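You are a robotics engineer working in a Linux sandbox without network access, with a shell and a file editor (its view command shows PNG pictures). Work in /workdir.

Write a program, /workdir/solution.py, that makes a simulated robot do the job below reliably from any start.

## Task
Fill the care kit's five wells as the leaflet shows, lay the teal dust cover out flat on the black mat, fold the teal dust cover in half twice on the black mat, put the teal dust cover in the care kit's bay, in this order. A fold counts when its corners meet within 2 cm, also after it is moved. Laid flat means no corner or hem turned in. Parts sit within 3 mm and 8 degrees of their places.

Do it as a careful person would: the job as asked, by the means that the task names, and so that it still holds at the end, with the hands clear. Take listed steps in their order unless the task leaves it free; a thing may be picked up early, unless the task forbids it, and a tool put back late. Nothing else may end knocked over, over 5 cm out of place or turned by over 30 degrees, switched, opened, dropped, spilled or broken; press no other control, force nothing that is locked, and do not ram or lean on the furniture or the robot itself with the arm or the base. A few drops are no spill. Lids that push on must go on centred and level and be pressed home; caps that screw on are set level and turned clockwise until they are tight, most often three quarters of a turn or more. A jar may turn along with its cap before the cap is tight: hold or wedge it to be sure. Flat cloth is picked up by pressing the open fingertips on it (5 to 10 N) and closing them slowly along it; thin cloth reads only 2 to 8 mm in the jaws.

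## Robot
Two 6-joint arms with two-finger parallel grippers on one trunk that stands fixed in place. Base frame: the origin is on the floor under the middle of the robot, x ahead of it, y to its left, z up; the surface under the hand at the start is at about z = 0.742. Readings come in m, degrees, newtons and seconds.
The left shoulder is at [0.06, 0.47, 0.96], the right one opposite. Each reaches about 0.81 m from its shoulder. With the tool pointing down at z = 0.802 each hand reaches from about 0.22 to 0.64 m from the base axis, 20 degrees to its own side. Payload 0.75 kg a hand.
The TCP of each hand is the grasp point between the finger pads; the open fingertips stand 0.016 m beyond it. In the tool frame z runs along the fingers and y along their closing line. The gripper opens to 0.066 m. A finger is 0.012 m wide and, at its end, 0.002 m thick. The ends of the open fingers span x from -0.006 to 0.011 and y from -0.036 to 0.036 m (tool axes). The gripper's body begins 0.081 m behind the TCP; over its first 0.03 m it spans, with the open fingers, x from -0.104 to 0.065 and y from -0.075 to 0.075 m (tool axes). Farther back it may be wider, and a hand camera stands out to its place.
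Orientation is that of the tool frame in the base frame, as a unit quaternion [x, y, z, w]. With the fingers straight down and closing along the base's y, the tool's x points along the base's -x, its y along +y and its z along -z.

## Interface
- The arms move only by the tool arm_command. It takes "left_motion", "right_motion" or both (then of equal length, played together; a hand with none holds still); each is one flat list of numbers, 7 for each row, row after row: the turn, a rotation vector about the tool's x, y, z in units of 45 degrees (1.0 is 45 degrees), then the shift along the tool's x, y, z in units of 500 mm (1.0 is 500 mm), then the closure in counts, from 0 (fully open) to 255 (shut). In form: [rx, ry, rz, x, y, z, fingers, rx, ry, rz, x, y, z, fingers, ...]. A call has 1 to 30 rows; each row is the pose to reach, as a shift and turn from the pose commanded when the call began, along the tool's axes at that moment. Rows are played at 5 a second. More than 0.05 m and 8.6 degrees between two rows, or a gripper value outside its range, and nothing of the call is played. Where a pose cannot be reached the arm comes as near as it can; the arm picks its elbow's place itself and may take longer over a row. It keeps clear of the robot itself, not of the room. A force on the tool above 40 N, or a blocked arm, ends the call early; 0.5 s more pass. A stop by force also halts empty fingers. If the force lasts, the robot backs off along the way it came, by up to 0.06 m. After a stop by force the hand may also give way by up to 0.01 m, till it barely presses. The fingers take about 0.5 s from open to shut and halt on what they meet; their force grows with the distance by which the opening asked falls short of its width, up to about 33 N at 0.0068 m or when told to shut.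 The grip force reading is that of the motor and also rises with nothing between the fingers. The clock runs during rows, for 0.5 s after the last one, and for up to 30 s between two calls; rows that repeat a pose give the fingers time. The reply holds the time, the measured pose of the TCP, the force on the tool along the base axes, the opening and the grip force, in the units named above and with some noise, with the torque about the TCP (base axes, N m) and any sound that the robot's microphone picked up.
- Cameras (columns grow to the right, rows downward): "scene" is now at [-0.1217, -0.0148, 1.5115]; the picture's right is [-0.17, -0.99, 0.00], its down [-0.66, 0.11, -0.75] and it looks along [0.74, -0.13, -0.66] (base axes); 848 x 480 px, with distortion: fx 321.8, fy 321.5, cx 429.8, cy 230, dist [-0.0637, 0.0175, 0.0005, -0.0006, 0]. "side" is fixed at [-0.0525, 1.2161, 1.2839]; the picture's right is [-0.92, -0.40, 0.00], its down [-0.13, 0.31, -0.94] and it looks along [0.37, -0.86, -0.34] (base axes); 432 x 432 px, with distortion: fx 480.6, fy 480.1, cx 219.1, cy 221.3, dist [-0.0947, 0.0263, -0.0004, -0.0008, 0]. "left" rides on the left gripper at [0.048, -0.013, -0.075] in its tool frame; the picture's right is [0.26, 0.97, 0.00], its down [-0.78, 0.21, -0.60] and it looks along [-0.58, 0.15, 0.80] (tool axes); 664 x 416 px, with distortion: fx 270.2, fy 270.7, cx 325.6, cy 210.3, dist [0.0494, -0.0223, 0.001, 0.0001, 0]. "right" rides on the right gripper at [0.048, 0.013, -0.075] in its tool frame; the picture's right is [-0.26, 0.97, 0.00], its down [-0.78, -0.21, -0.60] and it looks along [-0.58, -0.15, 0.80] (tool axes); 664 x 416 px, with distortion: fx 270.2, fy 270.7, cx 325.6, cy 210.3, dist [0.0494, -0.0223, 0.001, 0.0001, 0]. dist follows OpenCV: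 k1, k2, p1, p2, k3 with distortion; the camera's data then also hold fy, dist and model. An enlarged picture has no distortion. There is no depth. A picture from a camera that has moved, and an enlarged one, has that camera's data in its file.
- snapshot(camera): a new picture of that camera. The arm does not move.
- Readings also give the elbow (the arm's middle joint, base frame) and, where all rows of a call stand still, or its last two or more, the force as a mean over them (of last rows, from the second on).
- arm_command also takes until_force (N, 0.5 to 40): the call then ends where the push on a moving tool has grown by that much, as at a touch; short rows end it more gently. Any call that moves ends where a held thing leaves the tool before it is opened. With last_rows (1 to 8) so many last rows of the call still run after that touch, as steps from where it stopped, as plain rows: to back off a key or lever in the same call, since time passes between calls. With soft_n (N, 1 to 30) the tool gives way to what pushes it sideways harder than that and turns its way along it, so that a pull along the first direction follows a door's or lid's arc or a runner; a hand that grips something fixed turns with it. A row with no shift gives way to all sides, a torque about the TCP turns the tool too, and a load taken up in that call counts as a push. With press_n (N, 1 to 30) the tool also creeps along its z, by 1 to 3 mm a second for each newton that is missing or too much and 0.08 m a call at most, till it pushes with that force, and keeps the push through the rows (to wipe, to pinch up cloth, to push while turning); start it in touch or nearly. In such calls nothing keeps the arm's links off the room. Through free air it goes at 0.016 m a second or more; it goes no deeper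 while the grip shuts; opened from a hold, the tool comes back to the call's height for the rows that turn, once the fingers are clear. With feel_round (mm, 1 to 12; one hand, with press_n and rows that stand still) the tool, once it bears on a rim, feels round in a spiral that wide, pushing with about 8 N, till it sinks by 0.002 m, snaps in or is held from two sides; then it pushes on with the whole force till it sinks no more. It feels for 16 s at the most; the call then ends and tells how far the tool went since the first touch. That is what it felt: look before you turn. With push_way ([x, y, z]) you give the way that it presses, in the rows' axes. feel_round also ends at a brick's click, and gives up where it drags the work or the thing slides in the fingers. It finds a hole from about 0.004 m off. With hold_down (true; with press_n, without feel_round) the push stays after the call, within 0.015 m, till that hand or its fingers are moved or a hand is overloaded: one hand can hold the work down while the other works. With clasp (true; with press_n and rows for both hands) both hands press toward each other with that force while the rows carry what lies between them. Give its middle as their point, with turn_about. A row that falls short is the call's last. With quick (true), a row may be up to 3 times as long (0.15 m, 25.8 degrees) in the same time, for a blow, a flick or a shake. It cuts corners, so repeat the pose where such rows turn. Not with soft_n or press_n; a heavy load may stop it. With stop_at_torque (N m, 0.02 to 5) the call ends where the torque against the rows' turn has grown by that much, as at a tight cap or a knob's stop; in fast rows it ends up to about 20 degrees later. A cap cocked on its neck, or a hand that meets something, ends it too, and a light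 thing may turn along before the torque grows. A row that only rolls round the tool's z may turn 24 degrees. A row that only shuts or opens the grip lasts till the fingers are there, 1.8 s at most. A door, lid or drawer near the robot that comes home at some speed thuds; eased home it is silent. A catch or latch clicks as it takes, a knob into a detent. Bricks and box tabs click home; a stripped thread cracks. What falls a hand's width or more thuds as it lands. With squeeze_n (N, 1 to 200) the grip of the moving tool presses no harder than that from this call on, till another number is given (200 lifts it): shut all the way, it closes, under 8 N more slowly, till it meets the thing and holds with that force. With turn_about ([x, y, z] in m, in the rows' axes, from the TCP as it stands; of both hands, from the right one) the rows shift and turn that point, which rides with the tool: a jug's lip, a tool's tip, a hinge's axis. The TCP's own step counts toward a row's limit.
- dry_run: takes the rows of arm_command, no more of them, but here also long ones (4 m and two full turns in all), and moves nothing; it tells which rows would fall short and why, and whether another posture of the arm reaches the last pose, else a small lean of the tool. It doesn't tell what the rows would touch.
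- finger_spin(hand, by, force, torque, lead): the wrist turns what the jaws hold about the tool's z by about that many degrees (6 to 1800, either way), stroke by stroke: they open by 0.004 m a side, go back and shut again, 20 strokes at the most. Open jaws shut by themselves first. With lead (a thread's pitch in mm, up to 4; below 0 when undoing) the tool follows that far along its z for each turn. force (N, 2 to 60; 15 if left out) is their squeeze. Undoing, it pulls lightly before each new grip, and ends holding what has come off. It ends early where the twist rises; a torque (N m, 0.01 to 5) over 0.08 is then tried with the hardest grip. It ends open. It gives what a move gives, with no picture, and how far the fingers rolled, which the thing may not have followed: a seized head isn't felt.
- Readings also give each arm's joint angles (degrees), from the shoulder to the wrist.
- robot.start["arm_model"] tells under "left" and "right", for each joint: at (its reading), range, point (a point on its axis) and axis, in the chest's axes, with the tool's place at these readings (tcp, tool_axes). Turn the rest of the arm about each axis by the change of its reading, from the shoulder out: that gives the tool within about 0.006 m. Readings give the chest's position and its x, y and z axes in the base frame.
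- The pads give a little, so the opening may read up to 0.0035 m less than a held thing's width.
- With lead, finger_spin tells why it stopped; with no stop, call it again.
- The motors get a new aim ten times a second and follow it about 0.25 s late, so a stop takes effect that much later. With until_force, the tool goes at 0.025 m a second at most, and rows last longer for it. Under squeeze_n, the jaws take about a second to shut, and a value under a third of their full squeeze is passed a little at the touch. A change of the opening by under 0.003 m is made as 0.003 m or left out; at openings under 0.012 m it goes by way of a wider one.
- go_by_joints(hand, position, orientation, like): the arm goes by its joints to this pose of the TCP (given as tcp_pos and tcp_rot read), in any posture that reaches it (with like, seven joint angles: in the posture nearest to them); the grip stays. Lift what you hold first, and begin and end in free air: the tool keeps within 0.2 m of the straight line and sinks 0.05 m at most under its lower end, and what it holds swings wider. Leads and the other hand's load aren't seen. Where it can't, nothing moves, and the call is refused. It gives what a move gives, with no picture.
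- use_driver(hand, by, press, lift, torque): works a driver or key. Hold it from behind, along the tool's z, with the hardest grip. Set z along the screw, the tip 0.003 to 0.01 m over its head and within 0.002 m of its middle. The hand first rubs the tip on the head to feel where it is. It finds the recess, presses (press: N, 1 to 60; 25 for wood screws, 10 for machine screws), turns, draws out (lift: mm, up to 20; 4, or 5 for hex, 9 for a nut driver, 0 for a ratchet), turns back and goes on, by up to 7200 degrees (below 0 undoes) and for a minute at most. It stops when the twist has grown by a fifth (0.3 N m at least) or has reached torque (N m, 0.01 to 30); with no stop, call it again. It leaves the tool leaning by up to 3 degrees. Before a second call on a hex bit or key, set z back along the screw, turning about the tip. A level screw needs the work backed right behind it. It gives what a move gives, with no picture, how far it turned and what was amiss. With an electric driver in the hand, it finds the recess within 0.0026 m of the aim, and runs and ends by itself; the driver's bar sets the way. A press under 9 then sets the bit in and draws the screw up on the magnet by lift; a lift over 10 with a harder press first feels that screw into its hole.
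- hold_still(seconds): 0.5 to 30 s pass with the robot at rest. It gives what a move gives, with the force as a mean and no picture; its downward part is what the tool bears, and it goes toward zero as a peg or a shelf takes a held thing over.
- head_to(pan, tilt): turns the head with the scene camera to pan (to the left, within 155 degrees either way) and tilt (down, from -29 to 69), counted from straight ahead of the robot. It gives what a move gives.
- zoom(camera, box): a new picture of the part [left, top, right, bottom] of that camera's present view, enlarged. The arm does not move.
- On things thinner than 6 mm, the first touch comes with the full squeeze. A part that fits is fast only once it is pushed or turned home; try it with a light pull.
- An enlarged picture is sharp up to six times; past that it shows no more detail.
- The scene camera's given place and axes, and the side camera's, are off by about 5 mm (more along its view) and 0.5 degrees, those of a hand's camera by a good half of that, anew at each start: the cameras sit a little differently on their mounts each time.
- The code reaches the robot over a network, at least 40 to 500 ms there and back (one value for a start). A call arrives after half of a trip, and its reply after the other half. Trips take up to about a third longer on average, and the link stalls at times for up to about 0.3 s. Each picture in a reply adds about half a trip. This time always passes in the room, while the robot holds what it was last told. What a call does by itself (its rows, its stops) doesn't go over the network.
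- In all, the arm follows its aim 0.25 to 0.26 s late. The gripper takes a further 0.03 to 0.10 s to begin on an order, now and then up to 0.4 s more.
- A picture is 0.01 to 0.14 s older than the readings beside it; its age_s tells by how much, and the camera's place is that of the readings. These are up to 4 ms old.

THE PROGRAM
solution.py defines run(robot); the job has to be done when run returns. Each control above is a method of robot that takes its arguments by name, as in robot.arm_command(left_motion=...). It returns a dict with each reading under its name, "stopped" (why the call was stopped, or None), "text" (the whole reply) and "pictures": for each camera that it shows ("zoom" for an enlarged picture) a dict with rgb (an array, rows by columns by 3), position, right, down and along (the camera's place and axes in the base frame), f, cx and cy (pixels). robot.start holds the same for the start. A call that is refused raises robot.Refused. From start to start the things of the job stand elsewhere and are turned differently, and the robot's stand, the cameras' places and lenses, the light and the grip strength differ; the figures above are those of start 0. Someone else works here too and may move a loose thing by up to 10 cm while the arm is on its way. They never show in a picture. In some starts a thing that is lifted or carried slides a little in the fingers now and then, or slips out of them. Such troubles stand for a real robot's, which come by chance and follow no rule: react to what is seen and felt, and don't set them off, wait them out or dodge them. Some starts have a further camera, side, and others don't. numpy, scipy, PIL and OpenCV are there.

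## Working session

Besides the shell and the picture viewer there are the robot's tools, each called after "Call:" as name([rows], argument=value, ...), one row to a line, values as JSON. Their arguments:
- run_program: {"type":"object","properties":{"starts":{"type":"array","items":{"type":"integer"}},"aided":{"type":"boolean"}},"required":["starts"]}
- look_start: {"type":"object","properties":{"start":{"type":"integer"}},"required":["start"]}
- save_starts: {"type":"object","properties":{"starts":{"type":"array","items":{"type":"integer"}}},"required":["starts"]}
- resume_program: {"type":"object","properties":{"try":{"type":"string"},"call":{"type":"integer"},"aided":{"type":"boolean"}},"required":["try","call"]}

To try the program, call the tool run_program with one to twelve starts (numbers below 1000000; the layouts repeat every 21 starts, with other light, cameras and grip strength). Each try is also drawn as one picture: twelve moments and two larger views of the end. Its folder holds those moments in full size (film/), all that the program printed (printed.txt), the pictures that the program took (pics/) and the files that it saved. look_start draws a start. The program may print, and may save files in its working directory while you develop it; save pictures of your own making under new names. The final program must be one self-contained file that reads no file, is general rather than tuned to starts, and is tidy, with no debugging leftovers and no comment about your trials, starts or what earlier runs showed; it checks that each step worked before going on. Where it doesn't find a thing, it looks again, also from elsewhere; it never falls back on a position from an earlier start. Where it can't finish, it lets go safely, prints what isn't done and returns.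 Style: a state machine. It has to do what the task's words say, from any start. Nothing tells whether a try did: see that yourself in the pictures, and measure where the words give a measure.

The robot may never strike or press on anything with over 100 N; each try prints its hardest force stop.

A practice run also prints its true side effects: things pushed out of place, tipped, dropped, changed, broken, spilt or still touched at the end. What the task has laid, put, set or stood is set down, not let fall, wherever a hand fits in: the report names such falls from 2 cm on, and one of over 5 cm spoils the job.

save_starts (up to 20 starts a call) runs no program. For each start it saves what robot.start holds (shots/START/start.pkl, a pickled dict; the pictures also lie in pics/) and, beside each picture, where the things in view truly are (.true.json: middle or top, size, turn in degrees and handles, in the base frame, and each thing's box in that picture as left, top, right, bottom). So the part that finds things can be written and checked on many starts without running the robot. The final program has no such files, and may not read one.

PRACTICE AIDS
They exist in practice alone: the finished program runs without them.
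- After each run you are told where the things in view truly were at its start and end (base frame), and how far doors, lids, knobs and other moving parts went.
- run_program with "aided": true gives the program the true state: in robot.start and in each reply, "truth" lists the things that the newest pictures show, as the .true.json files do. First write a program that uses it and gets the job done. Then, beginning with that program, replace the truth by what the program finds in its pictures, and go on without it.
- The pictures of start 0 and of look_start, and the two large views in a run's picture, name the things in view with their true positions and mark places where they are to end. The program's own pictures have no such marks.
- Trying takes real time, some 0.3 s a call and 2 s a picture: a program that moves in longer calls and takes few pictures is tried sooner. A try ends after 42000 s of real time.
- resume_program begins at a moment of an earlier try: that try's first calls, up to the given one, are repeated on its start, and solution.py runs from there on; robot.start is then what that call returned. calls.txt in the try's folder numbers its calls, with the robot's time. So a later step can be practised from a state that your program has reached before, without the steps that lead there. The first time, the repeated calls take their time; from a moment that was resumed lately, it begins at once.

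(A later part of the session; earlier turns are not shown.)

```bash
cd /workdir; ls; ls dev; wc -l dev/p*.py solution.py; ls runs | tail -20
```

```text
__pycache__
dev
pics
runs
shots
solution.py
start0
tools_dump.py
004_start0.pkl
004_start3.pkl
a1.py
a2.py
a3.py
a4.py
a5.py
a6.py
a7.py
b1.py
b10.py
b11.py
b12.py
b13.py
b14.py
b2.py
b3.py
b4.py
b5.py
b6.py
b7.py
b8.py
b9.py
cache
corners.py
crop.py
devkit.py
drawc.py
dry.py
e1.py
e2.py
e3.py
e4.py
e5.py
e6.py
e7.py
edge0.py
exp1.py
exp10.py
exp11.py
exp12.py
exp13.py
exp14.py
exp15.py
exp16.py
exp17.py
exp18.py
exp19.py
exp2.py
exp20.py
exp21.py
exp22.py
exp23.py
exp24.py
exp25.py
exp26.py
exp27.py
exp28.py
exp29.py
exp3.py
exp30.py
exp31.py
exp32.py
exp33.py
exp34.py
exp35.py
exp36.py
exp37.py
exp38.py
exp39.py
exp4.py
exp40.py
exp41.py
exp42.py
exp43.py
exp44.py
exp45.py
exp5.py
exp6.py
exp7.py
exp8.py
exp9.py
expa.py
expq.py
flat.py
kin0.py
lays.sh
lays2.py
lib0.py
mk.sh
mock.py
mock10.py
mock13.py
mock15.py
mock23.py
mock32.py
mock34.py
mock39.py
mock40.py
mock45.py
mock8.py
mock9.py
mockq.py
names.py
off.py
old
old_p7_083.txt
old_p7_085.txt
old_p7_X.txt
old_p8_083.txt
old_p8_085.txt
old_p8_X.txt
old_p8_jib.txt
p1_base.py
p2_arm.py
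p3_survey.py
p4_plan.py
p5_items.py
p6_cloth.py
p7_moves.py
p7_pinch.py
p7_stroke.py
p8_job.py
p8b.txt
pk.py
post.sh
run10.py
run8.py
run9.py
t.py
t1.py
view.py
vis0.py
   168 dev/p1_base.py
   330 dev/p2_arm.py
   181 dev/p3_survey.py
   139 dev/p4_plan.py
   238 dev/p5_items.py
   165 dev/p6_cloth.py
   119 dev/p7_moves.py
   202 dev/p7_pinch.py
   110 dev/p7_stroke.py
   648 dev/p8_job.py
    12 dev/pk.py
  2547 solution.py
  4859 total
086_start7
086_start9
087_start2
088_start2
089_start2
090_start4
091_start4
092_start4
093_start0
093_start1
093_start10
093_start11
093_start12
093_start13
093_start2
093_start3
093_start4
093_start6
093_start7
093_start8
```

```bash
cd /workdir/dev; cat p8_job.py
```

```text
# ---------------------------------------------------------------- the job

SKEW = 35.0
# Trailing the packet into the bay: place from the bay's middle, height, and share of the quarter turn.
TRAIL = ((-0.125, 0.135, 0.11, 0.2), (-0.085, 0.045, 0.125, 0.45), (-0.02, -0.02, 0.12, 0.75), (0.04, -0.05, 0.085, 0.95),
         (0.075, -0.06, 0.04, 1.0), (0.087, -0.062, 0.014, 1.0))


class Job:
    def __init__(self, robot):
        self.rig = Rig(robot)
        self.mat = None
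        self.blocks = []
        self.holder = None
        self.lays = self.rounds = 0
        self.span = None
        self.cloth = None
        self.missed = []
        self.kit, self.leaflet, self.heap_block = None, [], []
        self.places, self.packed, self.tries = {}, set(), collections.Counter()
        self.number = self.move = self.load = self.direction = None
        self.ahead = self.corners = None

    def rest_pose(self, name):
        arm = self.rig[name]
        bearing = SIDE[name] * 30
        return at(arm.shoulder[:2] + 0.28 * way(bearing), 1.06), attitude(bearing)

    def survey(self):
        rig = self.rig
        for name in HANDS:
            rig.jump(name, rig[name].posture(*self.rest_pose(name)))
        for pan, tilt in ((0, 48), (-15, 44), (15, 44), (0, 56)):
            rig.turn_head(pan, tilt)
            mat = find_mat(rig.look("scene"))
            if mat is None:
                continue
            camera = rig.enlarge(at(mat.outline(0.04), MAT_Z))
            fitted = fit_head(camera, mat)
            if fitted is not None:
                true, self.mat = fitted
                rig.head_turn, rig.head_shift = camera.axes.T @ true.axes, (true.pos - camera.pos) @ camera.axes
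                rig.head = rig.head.placed(true.axes, true.pos)
                return "calibrate"
        raise Trouble("the black mat is not in sight")

    def calibrate(self):
        rig = self.rig
        for name in HANDS:
            arm, cameras = rig[name], []
            for attempt in range(3):
                for q, _ in lookouts(arm, self.mat, 10 if attempt == 0 else 6, attempt):
                    rig.jump(name, q)
                    cameras.append(rig.look(name))
                misfit = fit_arm(arm, self.mat, cameras)
                if misfit < 0.5:
                    break
            else:
                raise Trouble(f"the {name} arm could not be calibrated")
            print(f"{name} arm calibrated to {misfit:.2f} px")
            rig.jump(name, arm.posture(*self.rest_pose(name)))
        return "next_item"

    def resting(self, names):
        """The rest poses of those of these hands that are elsewhere."""
        return {name: self.rest_pose(name) for name in names if length(self.rig[name].pose[0] - self.rest_pose(name)[0]) > 0.04}

    def park(self, names=HANDS):
        if self.resting(names):
            travel(self.rig, self.resting(names), self.blocks)

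    # ------------------------------------------------------------ filling the wells

    def on_table(self, point):
        x, y = self.mat.local(point)
        return -0.24 < x < 0.42 and abs(y) < 0.7 and all(block.aside(np.asarray(point)) > 0 for block in self.leaflet)

    def base_at(self, point):
        """The height of what would bear a thing here; None off the table."""
        if not self.on_table(point):
            return None
        if self.kit.block.aside(point) < 0:
            return FLOOR_Z if (point[:2] - self.kit.centre) @ self.kit.axes[0] > 0.035 else WELL_Z + 0.002
        return MAT_Z if (abs(self.mat.local(point)) < MAT_HALF).all() else TABLE_Z

    def around(self, number):
        """All that stands on the table, but for this item and the case."""
        return self.leaflet + self.heap_block + [block_of(ITEMS[k], place) for k, place in self.places.items() if k != number]

    def screens(self, kit):
        return [hull_points(ITEMS[k], kit.seat(k), WELL_Z - FLOOR_Z + 0.004) for k in self.packed]

    def see_half(self, side):
        corners = self.mat.place([[x, side * y] for x in (-0.24, 0.27) for y in (-0.1, 0.66)])
        return self.rig.enlarge(np.vstack([at(corners, TABLE_Z), at(corners, TABLE_Z + 0.08)]))

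    def see_kit(self):
        """Finds the case; returns the picture that shows it."""
        for side in (-1, 1, -1):
            camera = self.see_half(side)
            for guess in filter(None, (find_kit(camera, self.on_table), self.kit)):
                kit, shares = fit_kit(camera, guess, self.screens(guess))
                if shares.sum() > 1.2:
                    self.kit = kit
                    hook("kit", self, camera, shares)
                    return camera
        raise Trouble("the care kit is not in sight")

    def seated(self, camera, number):
        item, seat = ITEMS[number], self.kit.seat(number)
        sighting = sight_near(camera, item, seat, 0.0)
        if sighting is None:
            return False
        place, share = fit_place(item, [sighting], seat, np.diag([0.0007, 0.0007, 0.01]))
        hook("seated", self, number, place.foot - seat.foot, share)
        return share > 0.3 and length(place.foot - seat.foot) < 0.007

    def see_table(self):
        """Finds the leaflet, the case, the containers and the heap of the dust cover."""
        self.leaflet = self.leaflet or find_leaflet(self.rig.head, self.mat)
        cameras = [self.see_kit()]
        self.packed = {k for k in range(len(ITEMS)) if self.seated(cameras[0], k)}
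        self.places = {k: self.kit.seat(k) for k in self.packed}
        if len(self.packed) < len(ITEMS):
            cameras.append(self.see_half(1))
            hook("left", self, cameras[1])
            self.see_items(cameras)
            heaps = [find_cloth(camera) for camera in cameras]
            self.heap_block = [Heap(heap) for heap in heaps if heap is not None]
        else:
            self.heap_block = []
        self.blocks = self.around(None) + [self.kit.block]

    def see_items(self, cameras):
        for k in set(range(len(ITEMS))) - set(self.places):
            fits = [fit for fit in (find_item(camera, ITEMS[k], self.base_at) for camera in cameras) if fit]
            if fits:
                self.places[k] = max(fits, key=lambda fit: fit[0])[1]
                hook("found", self, k, fits)

    def next_item(self):
        self.park()
        self.see_table()
        waiting = [k for k in range(len(ITEMS)) if k not in self.packed and self.tries[k] < 7]
        if not waiting:
            self.heap_block = []
            self.blocks = self.around(None) + [self.kit.block]
            return "inspect"
        self.number = waiting[0]
        self.tries[self.number] += 1
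        return "plan_item" if self.number in self.places else "search"

    def search(self):
        """Looks for a container with the hand cameras, from above."""
        rig, (x, y) = self.rig, self.mat.centre
        for name, spot in (("left", (x - 0.1, y + 0.45)), ("left", (x + 0.05, y + 0.3)), ("left", (x, max(y, 0.0))),
                           ("right", (x, min(y, 0.0))), ("right", (x - 0.05, y - 0.4))):
            goal = leaned(rig[name], at(spot, 0.98), attitude(rig[name].bearing(spot), -10))
            travel(rig, {name: goal, **self.resting([OTHER[name]])}, self.blocks, FULL_OPENING)
            self.see_items([rig.look(name)])
            if self.number in self.places:
                return "plan_item"
        self.tries[self.number] += 3
        raise Trouble(f"the {ITEMS[self.number].name} is not in sight")

    def free_spots(self, item, blocks, cost):
        """Level places with room round them, the cheapest first."""
        spots = Grid(self.mat.centre - [0.17, 0.25], self.mat.centre + [0.14, 0.58], 0.02).xy.reshape(-1, 2)
        room = np.min([block.aside(spots) for block in blocks], 0) - item.radius
        edge = abs((abs(self.mat.local(spots)) - MAT_HALF).max(1)) - item.radius
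        costs = np.where((room > 0.025) & (edge > 0.006), cost(spots) + 40 * np.maximum(0.07 - room, 0), np.inf)
        return [at(spots[k], self.base_at(spots[k])) for k in np.argsort(costs)[:24] if costs[k] < np.inf]

    def moves(self):
        """Ways to get the container into its well or nearer to that, the most direct first."""
        item, place, seat = ITEMS[self.number], self.places[self.number], self.kit.seat(self.number)
        arms, others = list(self.rig.arms.values()), self.around(self.number)
        blocks = others + [self.kit.block] * bool(self.kit.block.aside(middle_of(item, place)) > 0)

        def stretch(spots):
            return sum(40 * np.maximum(length(spots - arm.shoulder[:2]) - 0.55, 0) for arm in arms) + 8 * abs(spots[:, 0] - 0.38)

        if stands(place):
            yield plan_move(arms, item, place, seat, others, True)
        for spot in self.free_spots(item, others + [self.kit.block], stretch):
            move = length(spot - place.foot) > 0.03 and plan_move(arms, item, place, Place(spot, UP), blocks)
            if move and plan_move(arms, item, move.goal, seat, others, True):
                yield move
        near = self.free_spots(item, others + [self.kit.block],
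                               lambda spots: 10 * length(spots - [0.38, np.clip(place.foot[1], -0.35, 0.45)]))[::3]
        for spot in near:
            yield plan_move(arms, item, place, Place(spot, UP), blocks)
        for spot, arm in itertools.product(near, arms):
            yield plan_move([arm], item, place, lying(item, spot, arm.bearing(spot) + 180, spot[2]), blocks)

    def plan_item(self):
        self.move = next(filter(None, self.moves()), None)
        if self.move is None:
            self.tries[self.number] += 3
            raise Trouble(f"no hand can take the {ITEMS[self.number].name} where it is")
        hook("plan", self)
        return "grasp"

    def grasp(self):
        """Looks at the container again from just above, and takes it."""
        rig, move, item, place = self.rig, self.move, ITEMS[self.number], self.places[self.number]
        name, arm, opening = move.name, rig[move.name], clear_opening(item)
        upright_on_base = place.axis[2] > 0.999 and self.kit.block.aside(place.foot) > 0
        sightings = [] if upright_on_base else [sight_near(rig.enlarge(hull_points(item, place), 12), item, place, 0.01)]
        above = block_of(item, place).top + (0.015 if upright_on_base else 0.06)
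        hover = lifted(arm, grip_pose(place, move.take, move.height, move.depth), above)
        self.blocks = self.around(None) + [self.kit.block]
        travel(rig, {name: hover, **self.resting([OTHER[name]])}, self.blocks, opening, 0.87)
        camera = rig.look(name)
        sightings.append(sight_near(camera, item, place, 0.01 if upright_on_base else 0.05))
        if None in sightings:
            raise Trouble(f"the {item.name} is no longer where it was")
        if upright_on_base:
            seen, share = fit_place(item, sightings, place, 0.01 * np.eye(3)[:2])
        else:
            seen, share = fit_place(item, sightings, place, 0.02 * np.eye(3), 15 * np.eye(3))
        hook("grasp", self, camera, place, seen, share)
        if share < 0.3:
            raise Trouble(f"the {item.name} does not stand as it did")
        self.places[self.number] = seen
        if length(middle_of(item, seen) - middle_of(item, place)) > 0.01 or seen.axis @ place.axis < 0.985:
            self.tries[self.number] += 1
            return "plan_item" if self.tries[self.number] < 7 else "next_item"
        pose = grip_pose(seen, swing_onto(place.axis, seen.axis) @ move.take, move.height, move.depth)
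        if not rig.move({name: [pose]}, 0.08):
            raise Trouble(f"the hand was stopped at the {item.name}")
        rig.settle({name: pose}, 0.0012, 2)
        for _ in range(2):
            if rig.jaws([name], 0.0, squeeze_n=SQUEEZE):
                break
        if not grips(arm, item):
            self.release(opening)
            raise Slip(f"the fingers missed the {item.name}")
        camera = rig.look(name)
        sighting = sight_near(camera, item, seen, 0.005)
        if upright_on_base and sighting is not None:
            seen = fit_place(item, [sighting], seen, 0.0004 * np.eye(3)[:2])[0]
        self.load = Load(arm, item, seen, camera)
        hook("held", self, camera)
        return "deliver"

    def bring(self, place, axes):
        """Carries the load to this place in the air."""
        load, name = self.load, self.move.name
        goal = load.pose_for(place, axes)
        goal = leaned(load.arm, goal[0] + goal[1] @ TIP, goal[1], 0.587)
        lowest = load.arm.tip[2] + 0.025
        postures = route(self.rig, {name: goal}, self.around(self.number) + [self.kit.block],
                         lowest + np.arange(0, 0.17, 0.02), load.points)
        carry_along(self.rig, postures)
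        if not load.held():
            raise Slip(f"the {load.item.name} has slipped")
        self.rig.arrive(postures)

    def deliver(self):
        """Carries the container to just above its goal, and looks how it sits in the hand."""
        move, load = self.move, self.load
        goal = self.kit.seat(self.number, WELL_Z + 0.032) if move.packs else Place(move.goal.foot + 0.02 * UP, move.goal.axis)
        self.bring(goal, move.put)
        camera = self.rig.look(move.name)
        hook("over", self, camera)
        load.review(camera)
        if not move.packs:
            return "set_down"
        grown = load.item._replace(radius=load.item.radius + 0.0015)
        kit, shares = fit_kit(camera, self.kit, self.screens(self.kit) + [hull_points(grown, load.place, -0.002)])
        hook("wells", self, kit, shares)
        if shares[self.number] > 0.4 or shares.sum() > 0.8:
            self.kit = kit
            return "insert"
        self.tries[self.number] += 1
        self.bring(Place(self.places[self.number].foot + 0.02 * UP, UP), move.take)
        self.move = move._replace(goal=self.places[self.number], put=move.take, packs=False)
        return "set_down"

    def lower(self, place, rows):
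        """Takes the load on to a place just below; returns by how much it stays above it."""
        rig, name = self.rig, self.move.name
        rig.send({name: rig.creep(name, self.load.pose_for(place, self.move.put), rows)})
        hook("lowered", self, place)
        if not self.load.held():
            raise Slip(f"the {self.load.item.name} has slipped")
        return self.load.place.foot[2] - place.foot[2]

    def release(self, opening):
        name, self.load = self.move.name, None
        self.rig.move({name: [self.rig[name].pose]}, opening=opening, squeeze_n=200)

    def set_down(self):
        goal = self.move.goal
        self.lower(Place(goal.foot + 0.006 * UP, goal.axis), 2)
        for depth in (0.002, 0.005):
            if self.lower(Place(goal.foot - depth * UP, goal.axis), 2) > 0.0015:
                break
        seen = self.load.place
        self.places[self.number] = Place(at(seen.foot, goal.foot[2]), goal.axis)
        self.release(clear_opening(ITEMS[self.number]))
< truncated lines 304-359 >
...         break
        if self.cloth is None:
            raise Trouble("the dust cover is not in sight")
        return self.cloth

    def lies_flat(self, cloth):
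        """True if the silhouette is the whole rectangle, on the mat and with four sharp corners."""
        if cloth.area < 0.985 * CLOTH.prod():
            return False
        corners, tips = cloth.hem_corners(), cloth.corners()
        sides = length(corners - np.roll(corners, -1, 0)) - np.tile(CLOTH, 2)
        blunt = ((corners - tips) * unit(corners - cloth.centre)).sum(1)
        print("flat?", round(cloth.area / CLOTH.prod(), 3), sides.round(3), blunt.round(3), abs(self.mat.local(tips)).max(0).round(3))
        return sides.min() > -0.025 and blunt.max() < 0.0115 and (abs(self.mat.local(tips)) < MAT_HALF).all()

    def inspect(self):
        self.holder = None
        self.park()
        cloth = self.see_cloth("inspect")
        if self.lies_flat(cloth):
            return "fold_once"
        self.rounds += 1
        hems = cloth.long_hems()
        print("hems", [round(hem[0], 2) for hem in hems])
        for doubt, *tips in hems:
            pinches = doubt < min(1.5, hems[0][0] + 0.12) and self.lays < 5 and self.plan_pair(cloth, tips)
            if pinches:
                self.lays += 1
                if not self.take(pinches):
                    return "inspect"
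                self.span = HEM_SPAN
                return "lay_out"
        self.lays = 0
        return "pick_up"

    def plan_pair(self, cloth, tips):
        """Pinches for the left and the right hand at these two tips, or None."""
        pinches = {}
        for name, tip, other in zip(HANDS, tips, tips[::-1]):
            pinches[name] = plan_tip_pinch(self.rig[name], cloth, tip, self.blocks, other.point)
        if None in pinches.values():
            return None
        gap = between_hands(*(plan.pose() for plan in pinches.values()))
        return pinches if gap > 0.02 else None

    def take(self, pinches):
        """Pinches the cloth; unless every hand gets hold of it, they all put it down again."""
        if len(pinch(self.rig, pinches, self.blocks)) == len(pinches):
            self.missed = []
            return True
        print("a pinch missed the dust cover")
        self.missed += [plan.point for plan in pinches.values()]
        self.put_down(pinches)
        return False

    def put_down(self, names):
        rig = self.rig
        held = [name for name in names if holds(rig[name])]
        if held:
            rig.move({name: [leaned(rig[name], at(rig[name].tip, MAT_Z + 0.012), rig[name].pose[1], 0.585)] for name in held}, 0.1)
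        let_go(rig, dict.fromkeys(names, np.zeros(2)))

    def pick_up(self):
        """Takes the tip that looks most like a corner."""
        cloth, options = self.cloth, []
        for tip, name in itertools.product(cloth.tips, HANDS):
            plan = plan_tip_pinch(self.rig[name], cloth, tip, self.blocks)
            if plan:
                missed = sum(length(point - plan.point) < 0.03 for point in self.missed)
                options.append((max(tip.angle, 100) / 20 + 10 * tip.clutter + 0.3 * plan.cost + missed, name, plan))
        if not options:
            raise Trouble("no hand can pinch the dust cover where it lies")
        _, name, plan = min(options, key=lambda option: option[0])
        if not self.take({name: plan}):
            return "inspect"
        self.holder = name
        return "trail"

    def trail(self):
        """Lets the cloth hang from one hand and trails it over the mat: what hung lowest is a corner."""
        rig, name = self.rig, self.holder
        arm, side, middle = rig[name], SIDE[name], self.mat.centre
        spot, direction = np.array([middle[0] - 0.1, np.clip(-0.16 * side, middle[1] - 0.17, middle[1] + 0.17)]), way(72 * side)
        azimuth, tip = azimuth_of(arm.pose[1]), arm.tip
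        first = tip + 0.12 * UP if tip[2] < 0.9 else at([max(tip[0], 0.3), tip[1]], 1.1)
        carry(rig, {name: [upright(arm, first, azimuth), upright(arm, at((tip[:2] + spot) / 2, 1.1), azimuth),
                           upright(arm, at(spot, 1.27), arm.bearing(spot))]}, 0.18)
        rig.wait(1.0)
        carry(rig, {name: [upright(arm, at(spot + direction * out, z), arm.bearing(spot))
                           for out, z in ((0.1, 1.2), (0.22, 1.09), (0.33, 0.99), (0.44, 0.95))]})
        self.direction = direction
        return "take_tail"

    def tail_of(self, cloth):
        tip = min(cloth.tips, key=lambda tip: tip.point @ self.direction)
        outermost = cloth.points[np.argmin(cloth.points @ self.direction)]
        return tip if (tip.point - outermost) @ self.direction < 0.015 else cloth.tip_at(outermost)

    def take_tail(self):
        """The other hand takes the end that trailed last; if it cannot, that end is to be picked up afresh."""
        rig, other = self.rig, OTHER[self.holder]
        for _ in range(3):
            cloth = self.see_cloth("tail")
            tail = self.tail_of(cloth)
            print("tail", tail, "reach", length(at(tail.point, MAT_Z) - rig[self.holder].tip))
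            plan = plan_tip_pinch(rig[other], cloth, tail, self.blocks, rig[self.holder].tip)
            if plan is None or between_hands(plan.pose(), rig[self.holder].pose) < 0.03:
                break
            if pinch(rig, {other: plan}, self.blocks):
                self.span = DIAGONAL_SPAN
                return "lay_out"
            let_go(rig, {other: -self.direction})
            self.park([other])
        self.heap(tail.point + 0.28 * self.direction)
        return "inspect"

    def heap(self, place):
        """Sets what the holding hand has down on the mat."""
        name, self.holder = self.holder, None
        arm = self.rig[name]
        place = self.mat.place(np.clip(self.mat.local(place), 0.07 - MAT_HALF, MAT_HALF - 0.07))
        carry(self.rig, {name: [upright(arm, at(place, MAT_Z + 0.04), azimuth_of(arm.pose[1]))]}, 0.16)
        let_go(self.rig, {name: np.zeros(2)}, 0.04)

    def carry_pair(self, steps, speed=0.13):
        """Both hands, pointing toward each other, through steps of (x, y, z, distance between them, dip)."""
        carry(self.rig, {name: [pointing_in(self.rig[name], [x, y + SIDE[name] * apart / 2, z], dip, -90)
                                for x, y, z, apart, dip in steps] for name in HANDS}, speed)

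    def lay_out(self):
        """Draws the cloth taut between the hands, lets it down before the table, and trails it over the edge onto the mat.

        Held by a long hem, it lands flat; held by opposite corners, it lands with a long hem on top.
        """
        rig, (x, y) = self.rig, self.mat.centre + [np.interp(self.mat.centre[1], [-0.18, -0.1], [-0.012, 0]), self.span / 2 - 0.206]
        left, right = (rig[name].tip for name in HANDS)
        middle, apart = (left + right) / 2, min(length(left - right), self.span - 0.01)
        self.carry_pair([(middle[0] / 2 + 0.19, (middle[1] + y) / 2, 0.99, apart, 75), (x - 0.13, y, 1.1, apart, 65),
                         (x - 0.21, y, 1.1, apart, 62)])
        while apart < self.span:
            apart = min(apart + 0.02, self.span)
            self.carry_pair([(x - 0.21, y, 1.1, apart, 62)], 0.05)
            reached = length(rig["left"].tip - rig["right"].tip)
            print("   stretch", round(apart, 3), round(reached, 4), rig["left"].force, rig["right"].force)
            if reached < apart - 0.006:
                apart = reached - 0.005
                break
        self.carry_pair([(x - 0.275, y, 1.08, apart, 62), (x - 0.275, y, 1.01, apart, 62)])
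        hook("hung", self)
        short = 0.0 if self.span == HEM_SPAN else 0.04
        self.carry_pair([(x + ahead - short * share, y, z, apart, dip) for ahead, z, dip, share in (
            (-0.18, 0.95, 60, 0.15), (-0.08, 0.865, 60, 0.4), (0.02, 0.8, 60, 0.7), (0.07, 0.77, 58, 0.9),
            (0.097, 0.757, 58, 1), (0.106, 0.752, 58, 1))], 0.11)
        hook("laid", self)
        draw_out(rig, HANDS)
        return "inspect"

    # ------------------------------------------------------------ folding and stowing

    def see_folded(self, size, tag):
        """The cloth's outline, which has to be about a rectangle of this size."""
        self.park()
        cloth = self.see_cloth(tag)
        sides = cloth.rectangle()[2]
        if abs(sides - size).max() > 0.07 or not 0.75 < cloth.area / size.prod() < 1.45:
            raise Trouble("the dust cover has come out of its fold")
        return cloth

    def outward(self, name):
        """The ways out of the near corner on this side: toward the robot, and sideways."""
        return -self.ahead, SIDE[name] * normal_of(self.ahead)

    def see_near_hem(self, names):
        """The cloth's outline round its near corners on these sides."""
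        view = [self.corners[name] + [x, y] for name in names for x in (-0.05, 0.09) for y in (-0.09, 0.09)]
        camera = self.rig.enlarge(at(view, MAT_Z))
        cloth = find_cloth(camera, MAT_Z + 0.002)
        hook("picture", self, camera, "hem")
        if cloth is None:
            raise Trouble("the dust cover is not in sight")
        return cloth

    def see_corners(self, names):
        """Looks again where the near corners lie."""
        cloth = self.see_near_hem(names)
        for name in names:
            seen = cloth.outer_corner(self.corners[name], *self.outward(name))
            hook("corner", self, name, seen)
            if length(seen - self.corners[name]) < 0.03:
                self.corners[name] = seen

    def left_behind(self, name):
        """True if a layer still lies at the corner on this side, which a hand has lifted."""
        front, side = self.outward(name)
        back, inward = np.meshgrid(np.arange(0, 0.024, 0.002), np.arange(0, 0.03, 0.002))
        spots = self.corners[name] - np.outer(back, front) - np.outer(inward, side)
        share = (self.see_near_hem([name]).inside(spots) > 0).mean()
        hook("note", "left behind", share)
        return share > 0.08

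    def gather(self, stroke, side):
        """Scoops up all the layers of the near corner on this side."""
        rig, name = self.rig, stroke.arm.name
        scoop(rig, {name: stroke}, self.blocks)
        for _ in range(4):
            if holds(stroke.arm):
                carry(rig, {name: [stroke.carried(stroke.pin - 0.012 * stroke.out, 0.06, 0)]}, 0.08)
                if not self.left_behind(side):
                    return
            rig.move({name: [stroke.pose(0.0, stroke.pile, 0.02), stroke.pose(0.0, stroke.pile, 0.0)]}, 0.06)
            play_strokes(rig, {name: stroke}, [(0, 0, 0, 0, 3), (6, 1, 0.004, 0, 4), (2, 1, None, 0, PRESS)])
            scoop_again(rig, {name: stroke})
        raise Trouble("the fingers do not get hold of all the layers")

    def turn_over(self, strokes, sides, crease, height, insets):
        """Carries scooped corners over onto the near corners on these sides, lets go, and strokes them flat."""
        rig = self.rig

        def paths():
            return {name: flip_path(stroke, self.corners[sides[name]] + insets[name], crease, height) for name, stroke in strokes.items()}

        carry(rig, {name: path[:4] for name, path in paths().items()}, 0.09)
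        self.see_corners(list(sides.values()))
        carry(rig, {name: path[4:] for name, path in paths().items()}, 0.07)
        hook("landed", self, sides, "landed")
        outs = {name: mirrored(stroke.out, crease) for name, stroke in strokes.items()}
        let_go(rig, outs, 0.036)
        hook("landed", self, sides, "open")
        iron(rig, {name: plan_stroke(rig, name, self.corners[sides[name]] + insets[name], outs[name], 0.052,
                                     2 * stroke.pile / LAYER, self.blocks) for name, stroke in strokes.items()}, self.blocks)
        hook("landed", self, sides, "ironed")

    def fold_once(self):
        """Both hands scoop up the far corners and turn them over onto the near ones."""
        rig, corners, tips = self.rig, self.cloth.hem_corners(), self.cloth.corners()
        self.ahead = unit(corners[1] + corners[2] - corners[0] - corners[3])
        self.corners, crease, strokes, insets = {"left": tips[0], "right": tips[3]}, normal_of(self.ahead), {}, {}
        hook("flat", self, corners, tips)
        for name, corner in zip(HANDS, corners[1:3]):
            insets[name] = -SIDE[name] * crease * 0.009 * (1 - SKEW / 35)
            strokes[name] = plan_stroke(rig, name, corner + insets[name], way(heading(self.ahead) + SIDE[name] * SKEW), 0.033, 1, self.blocks,
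                                        onward=lambda stroke: flip_path(stroke, self.corners[name], crease, 0.1))
        scoop(rig, strokes, self.blocks)
        if not all(holds(rig[name]) for name in HANDS):
            self.put_down(HANDS)
            return "inspect"
        self.turn_over(strokes, dict(zip(HANDS, HANDS)), crease, 0.1, insets)
        return "fold_twice"

    def fold_twice(self):
        """One hand scoops up the strip's two left corners and turns them over onto the right ones."""
        self.see_folded(STRIP, "strip")
        self.see_corners(HANDS)
        name = "left" if self.mat.centre[1] > 0 else "right"
        crease = -normal_of(unit(self.corners["left"] - self.corners["right"]))
        stroke = plan_stroke(self.rig, name, self.corners["left"], unit(sum(self.outward("left"))), 0.035, 2, self.blocks,
                             onward=lambda stroke: flip_path(stroke, self.corners["right"], crease, 0.13))
        self.gather(stroke, "left")
        self.turn_over({name: stroke}, {name: "right"}, crease, 0.13, {name: np.zeros(2)})
        return "stow"

    def trail_path(self, stroke):
        turn = -50 - heading(stroke.out) % 360 + 360
        return [stroke.carried(self.kit.bay + [x, y], height, turn * share) for x, y, height, share in TRAIL]

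    def stow(self):
        """The right hand scoops up all four corners and trails the packet by them over the case's rim into the bay."""
        self.see_folded(PACKET, "packet")
        self.see_kit()
        self.see_corners(["right"])
        out = unit(sum(self.outward("right")))
        stroke = plan_stroke(self.rig, "right", self.corners["right"], out, 0.04, 4, self.blocks, self.trail_path)
        self.gather(stroke, "right")
        carry(self.rig, {"right": self.trail_path(stroke)}, 0.09)
        hook("laid_in", self)
        let_go(self.rig, {"right": normal_of(out)}, 0.03)
        self.park()
        hook("bay", self)
        return None

    def recover(self):
        """After a slip: sets down what a hand still holds, and looks afresh."""
        held = [name for name in HANDS if holds(self.rig[name])]
        if len(held) == 1:
            self.holder = held[0]
            let_go(self.rig, {OTHER[held[0]]: np.zeros(2)})
            self.park([OTHER[held[0]]])
            return "trail"
        self.put_down(HANDS)
        return "inspect"
```

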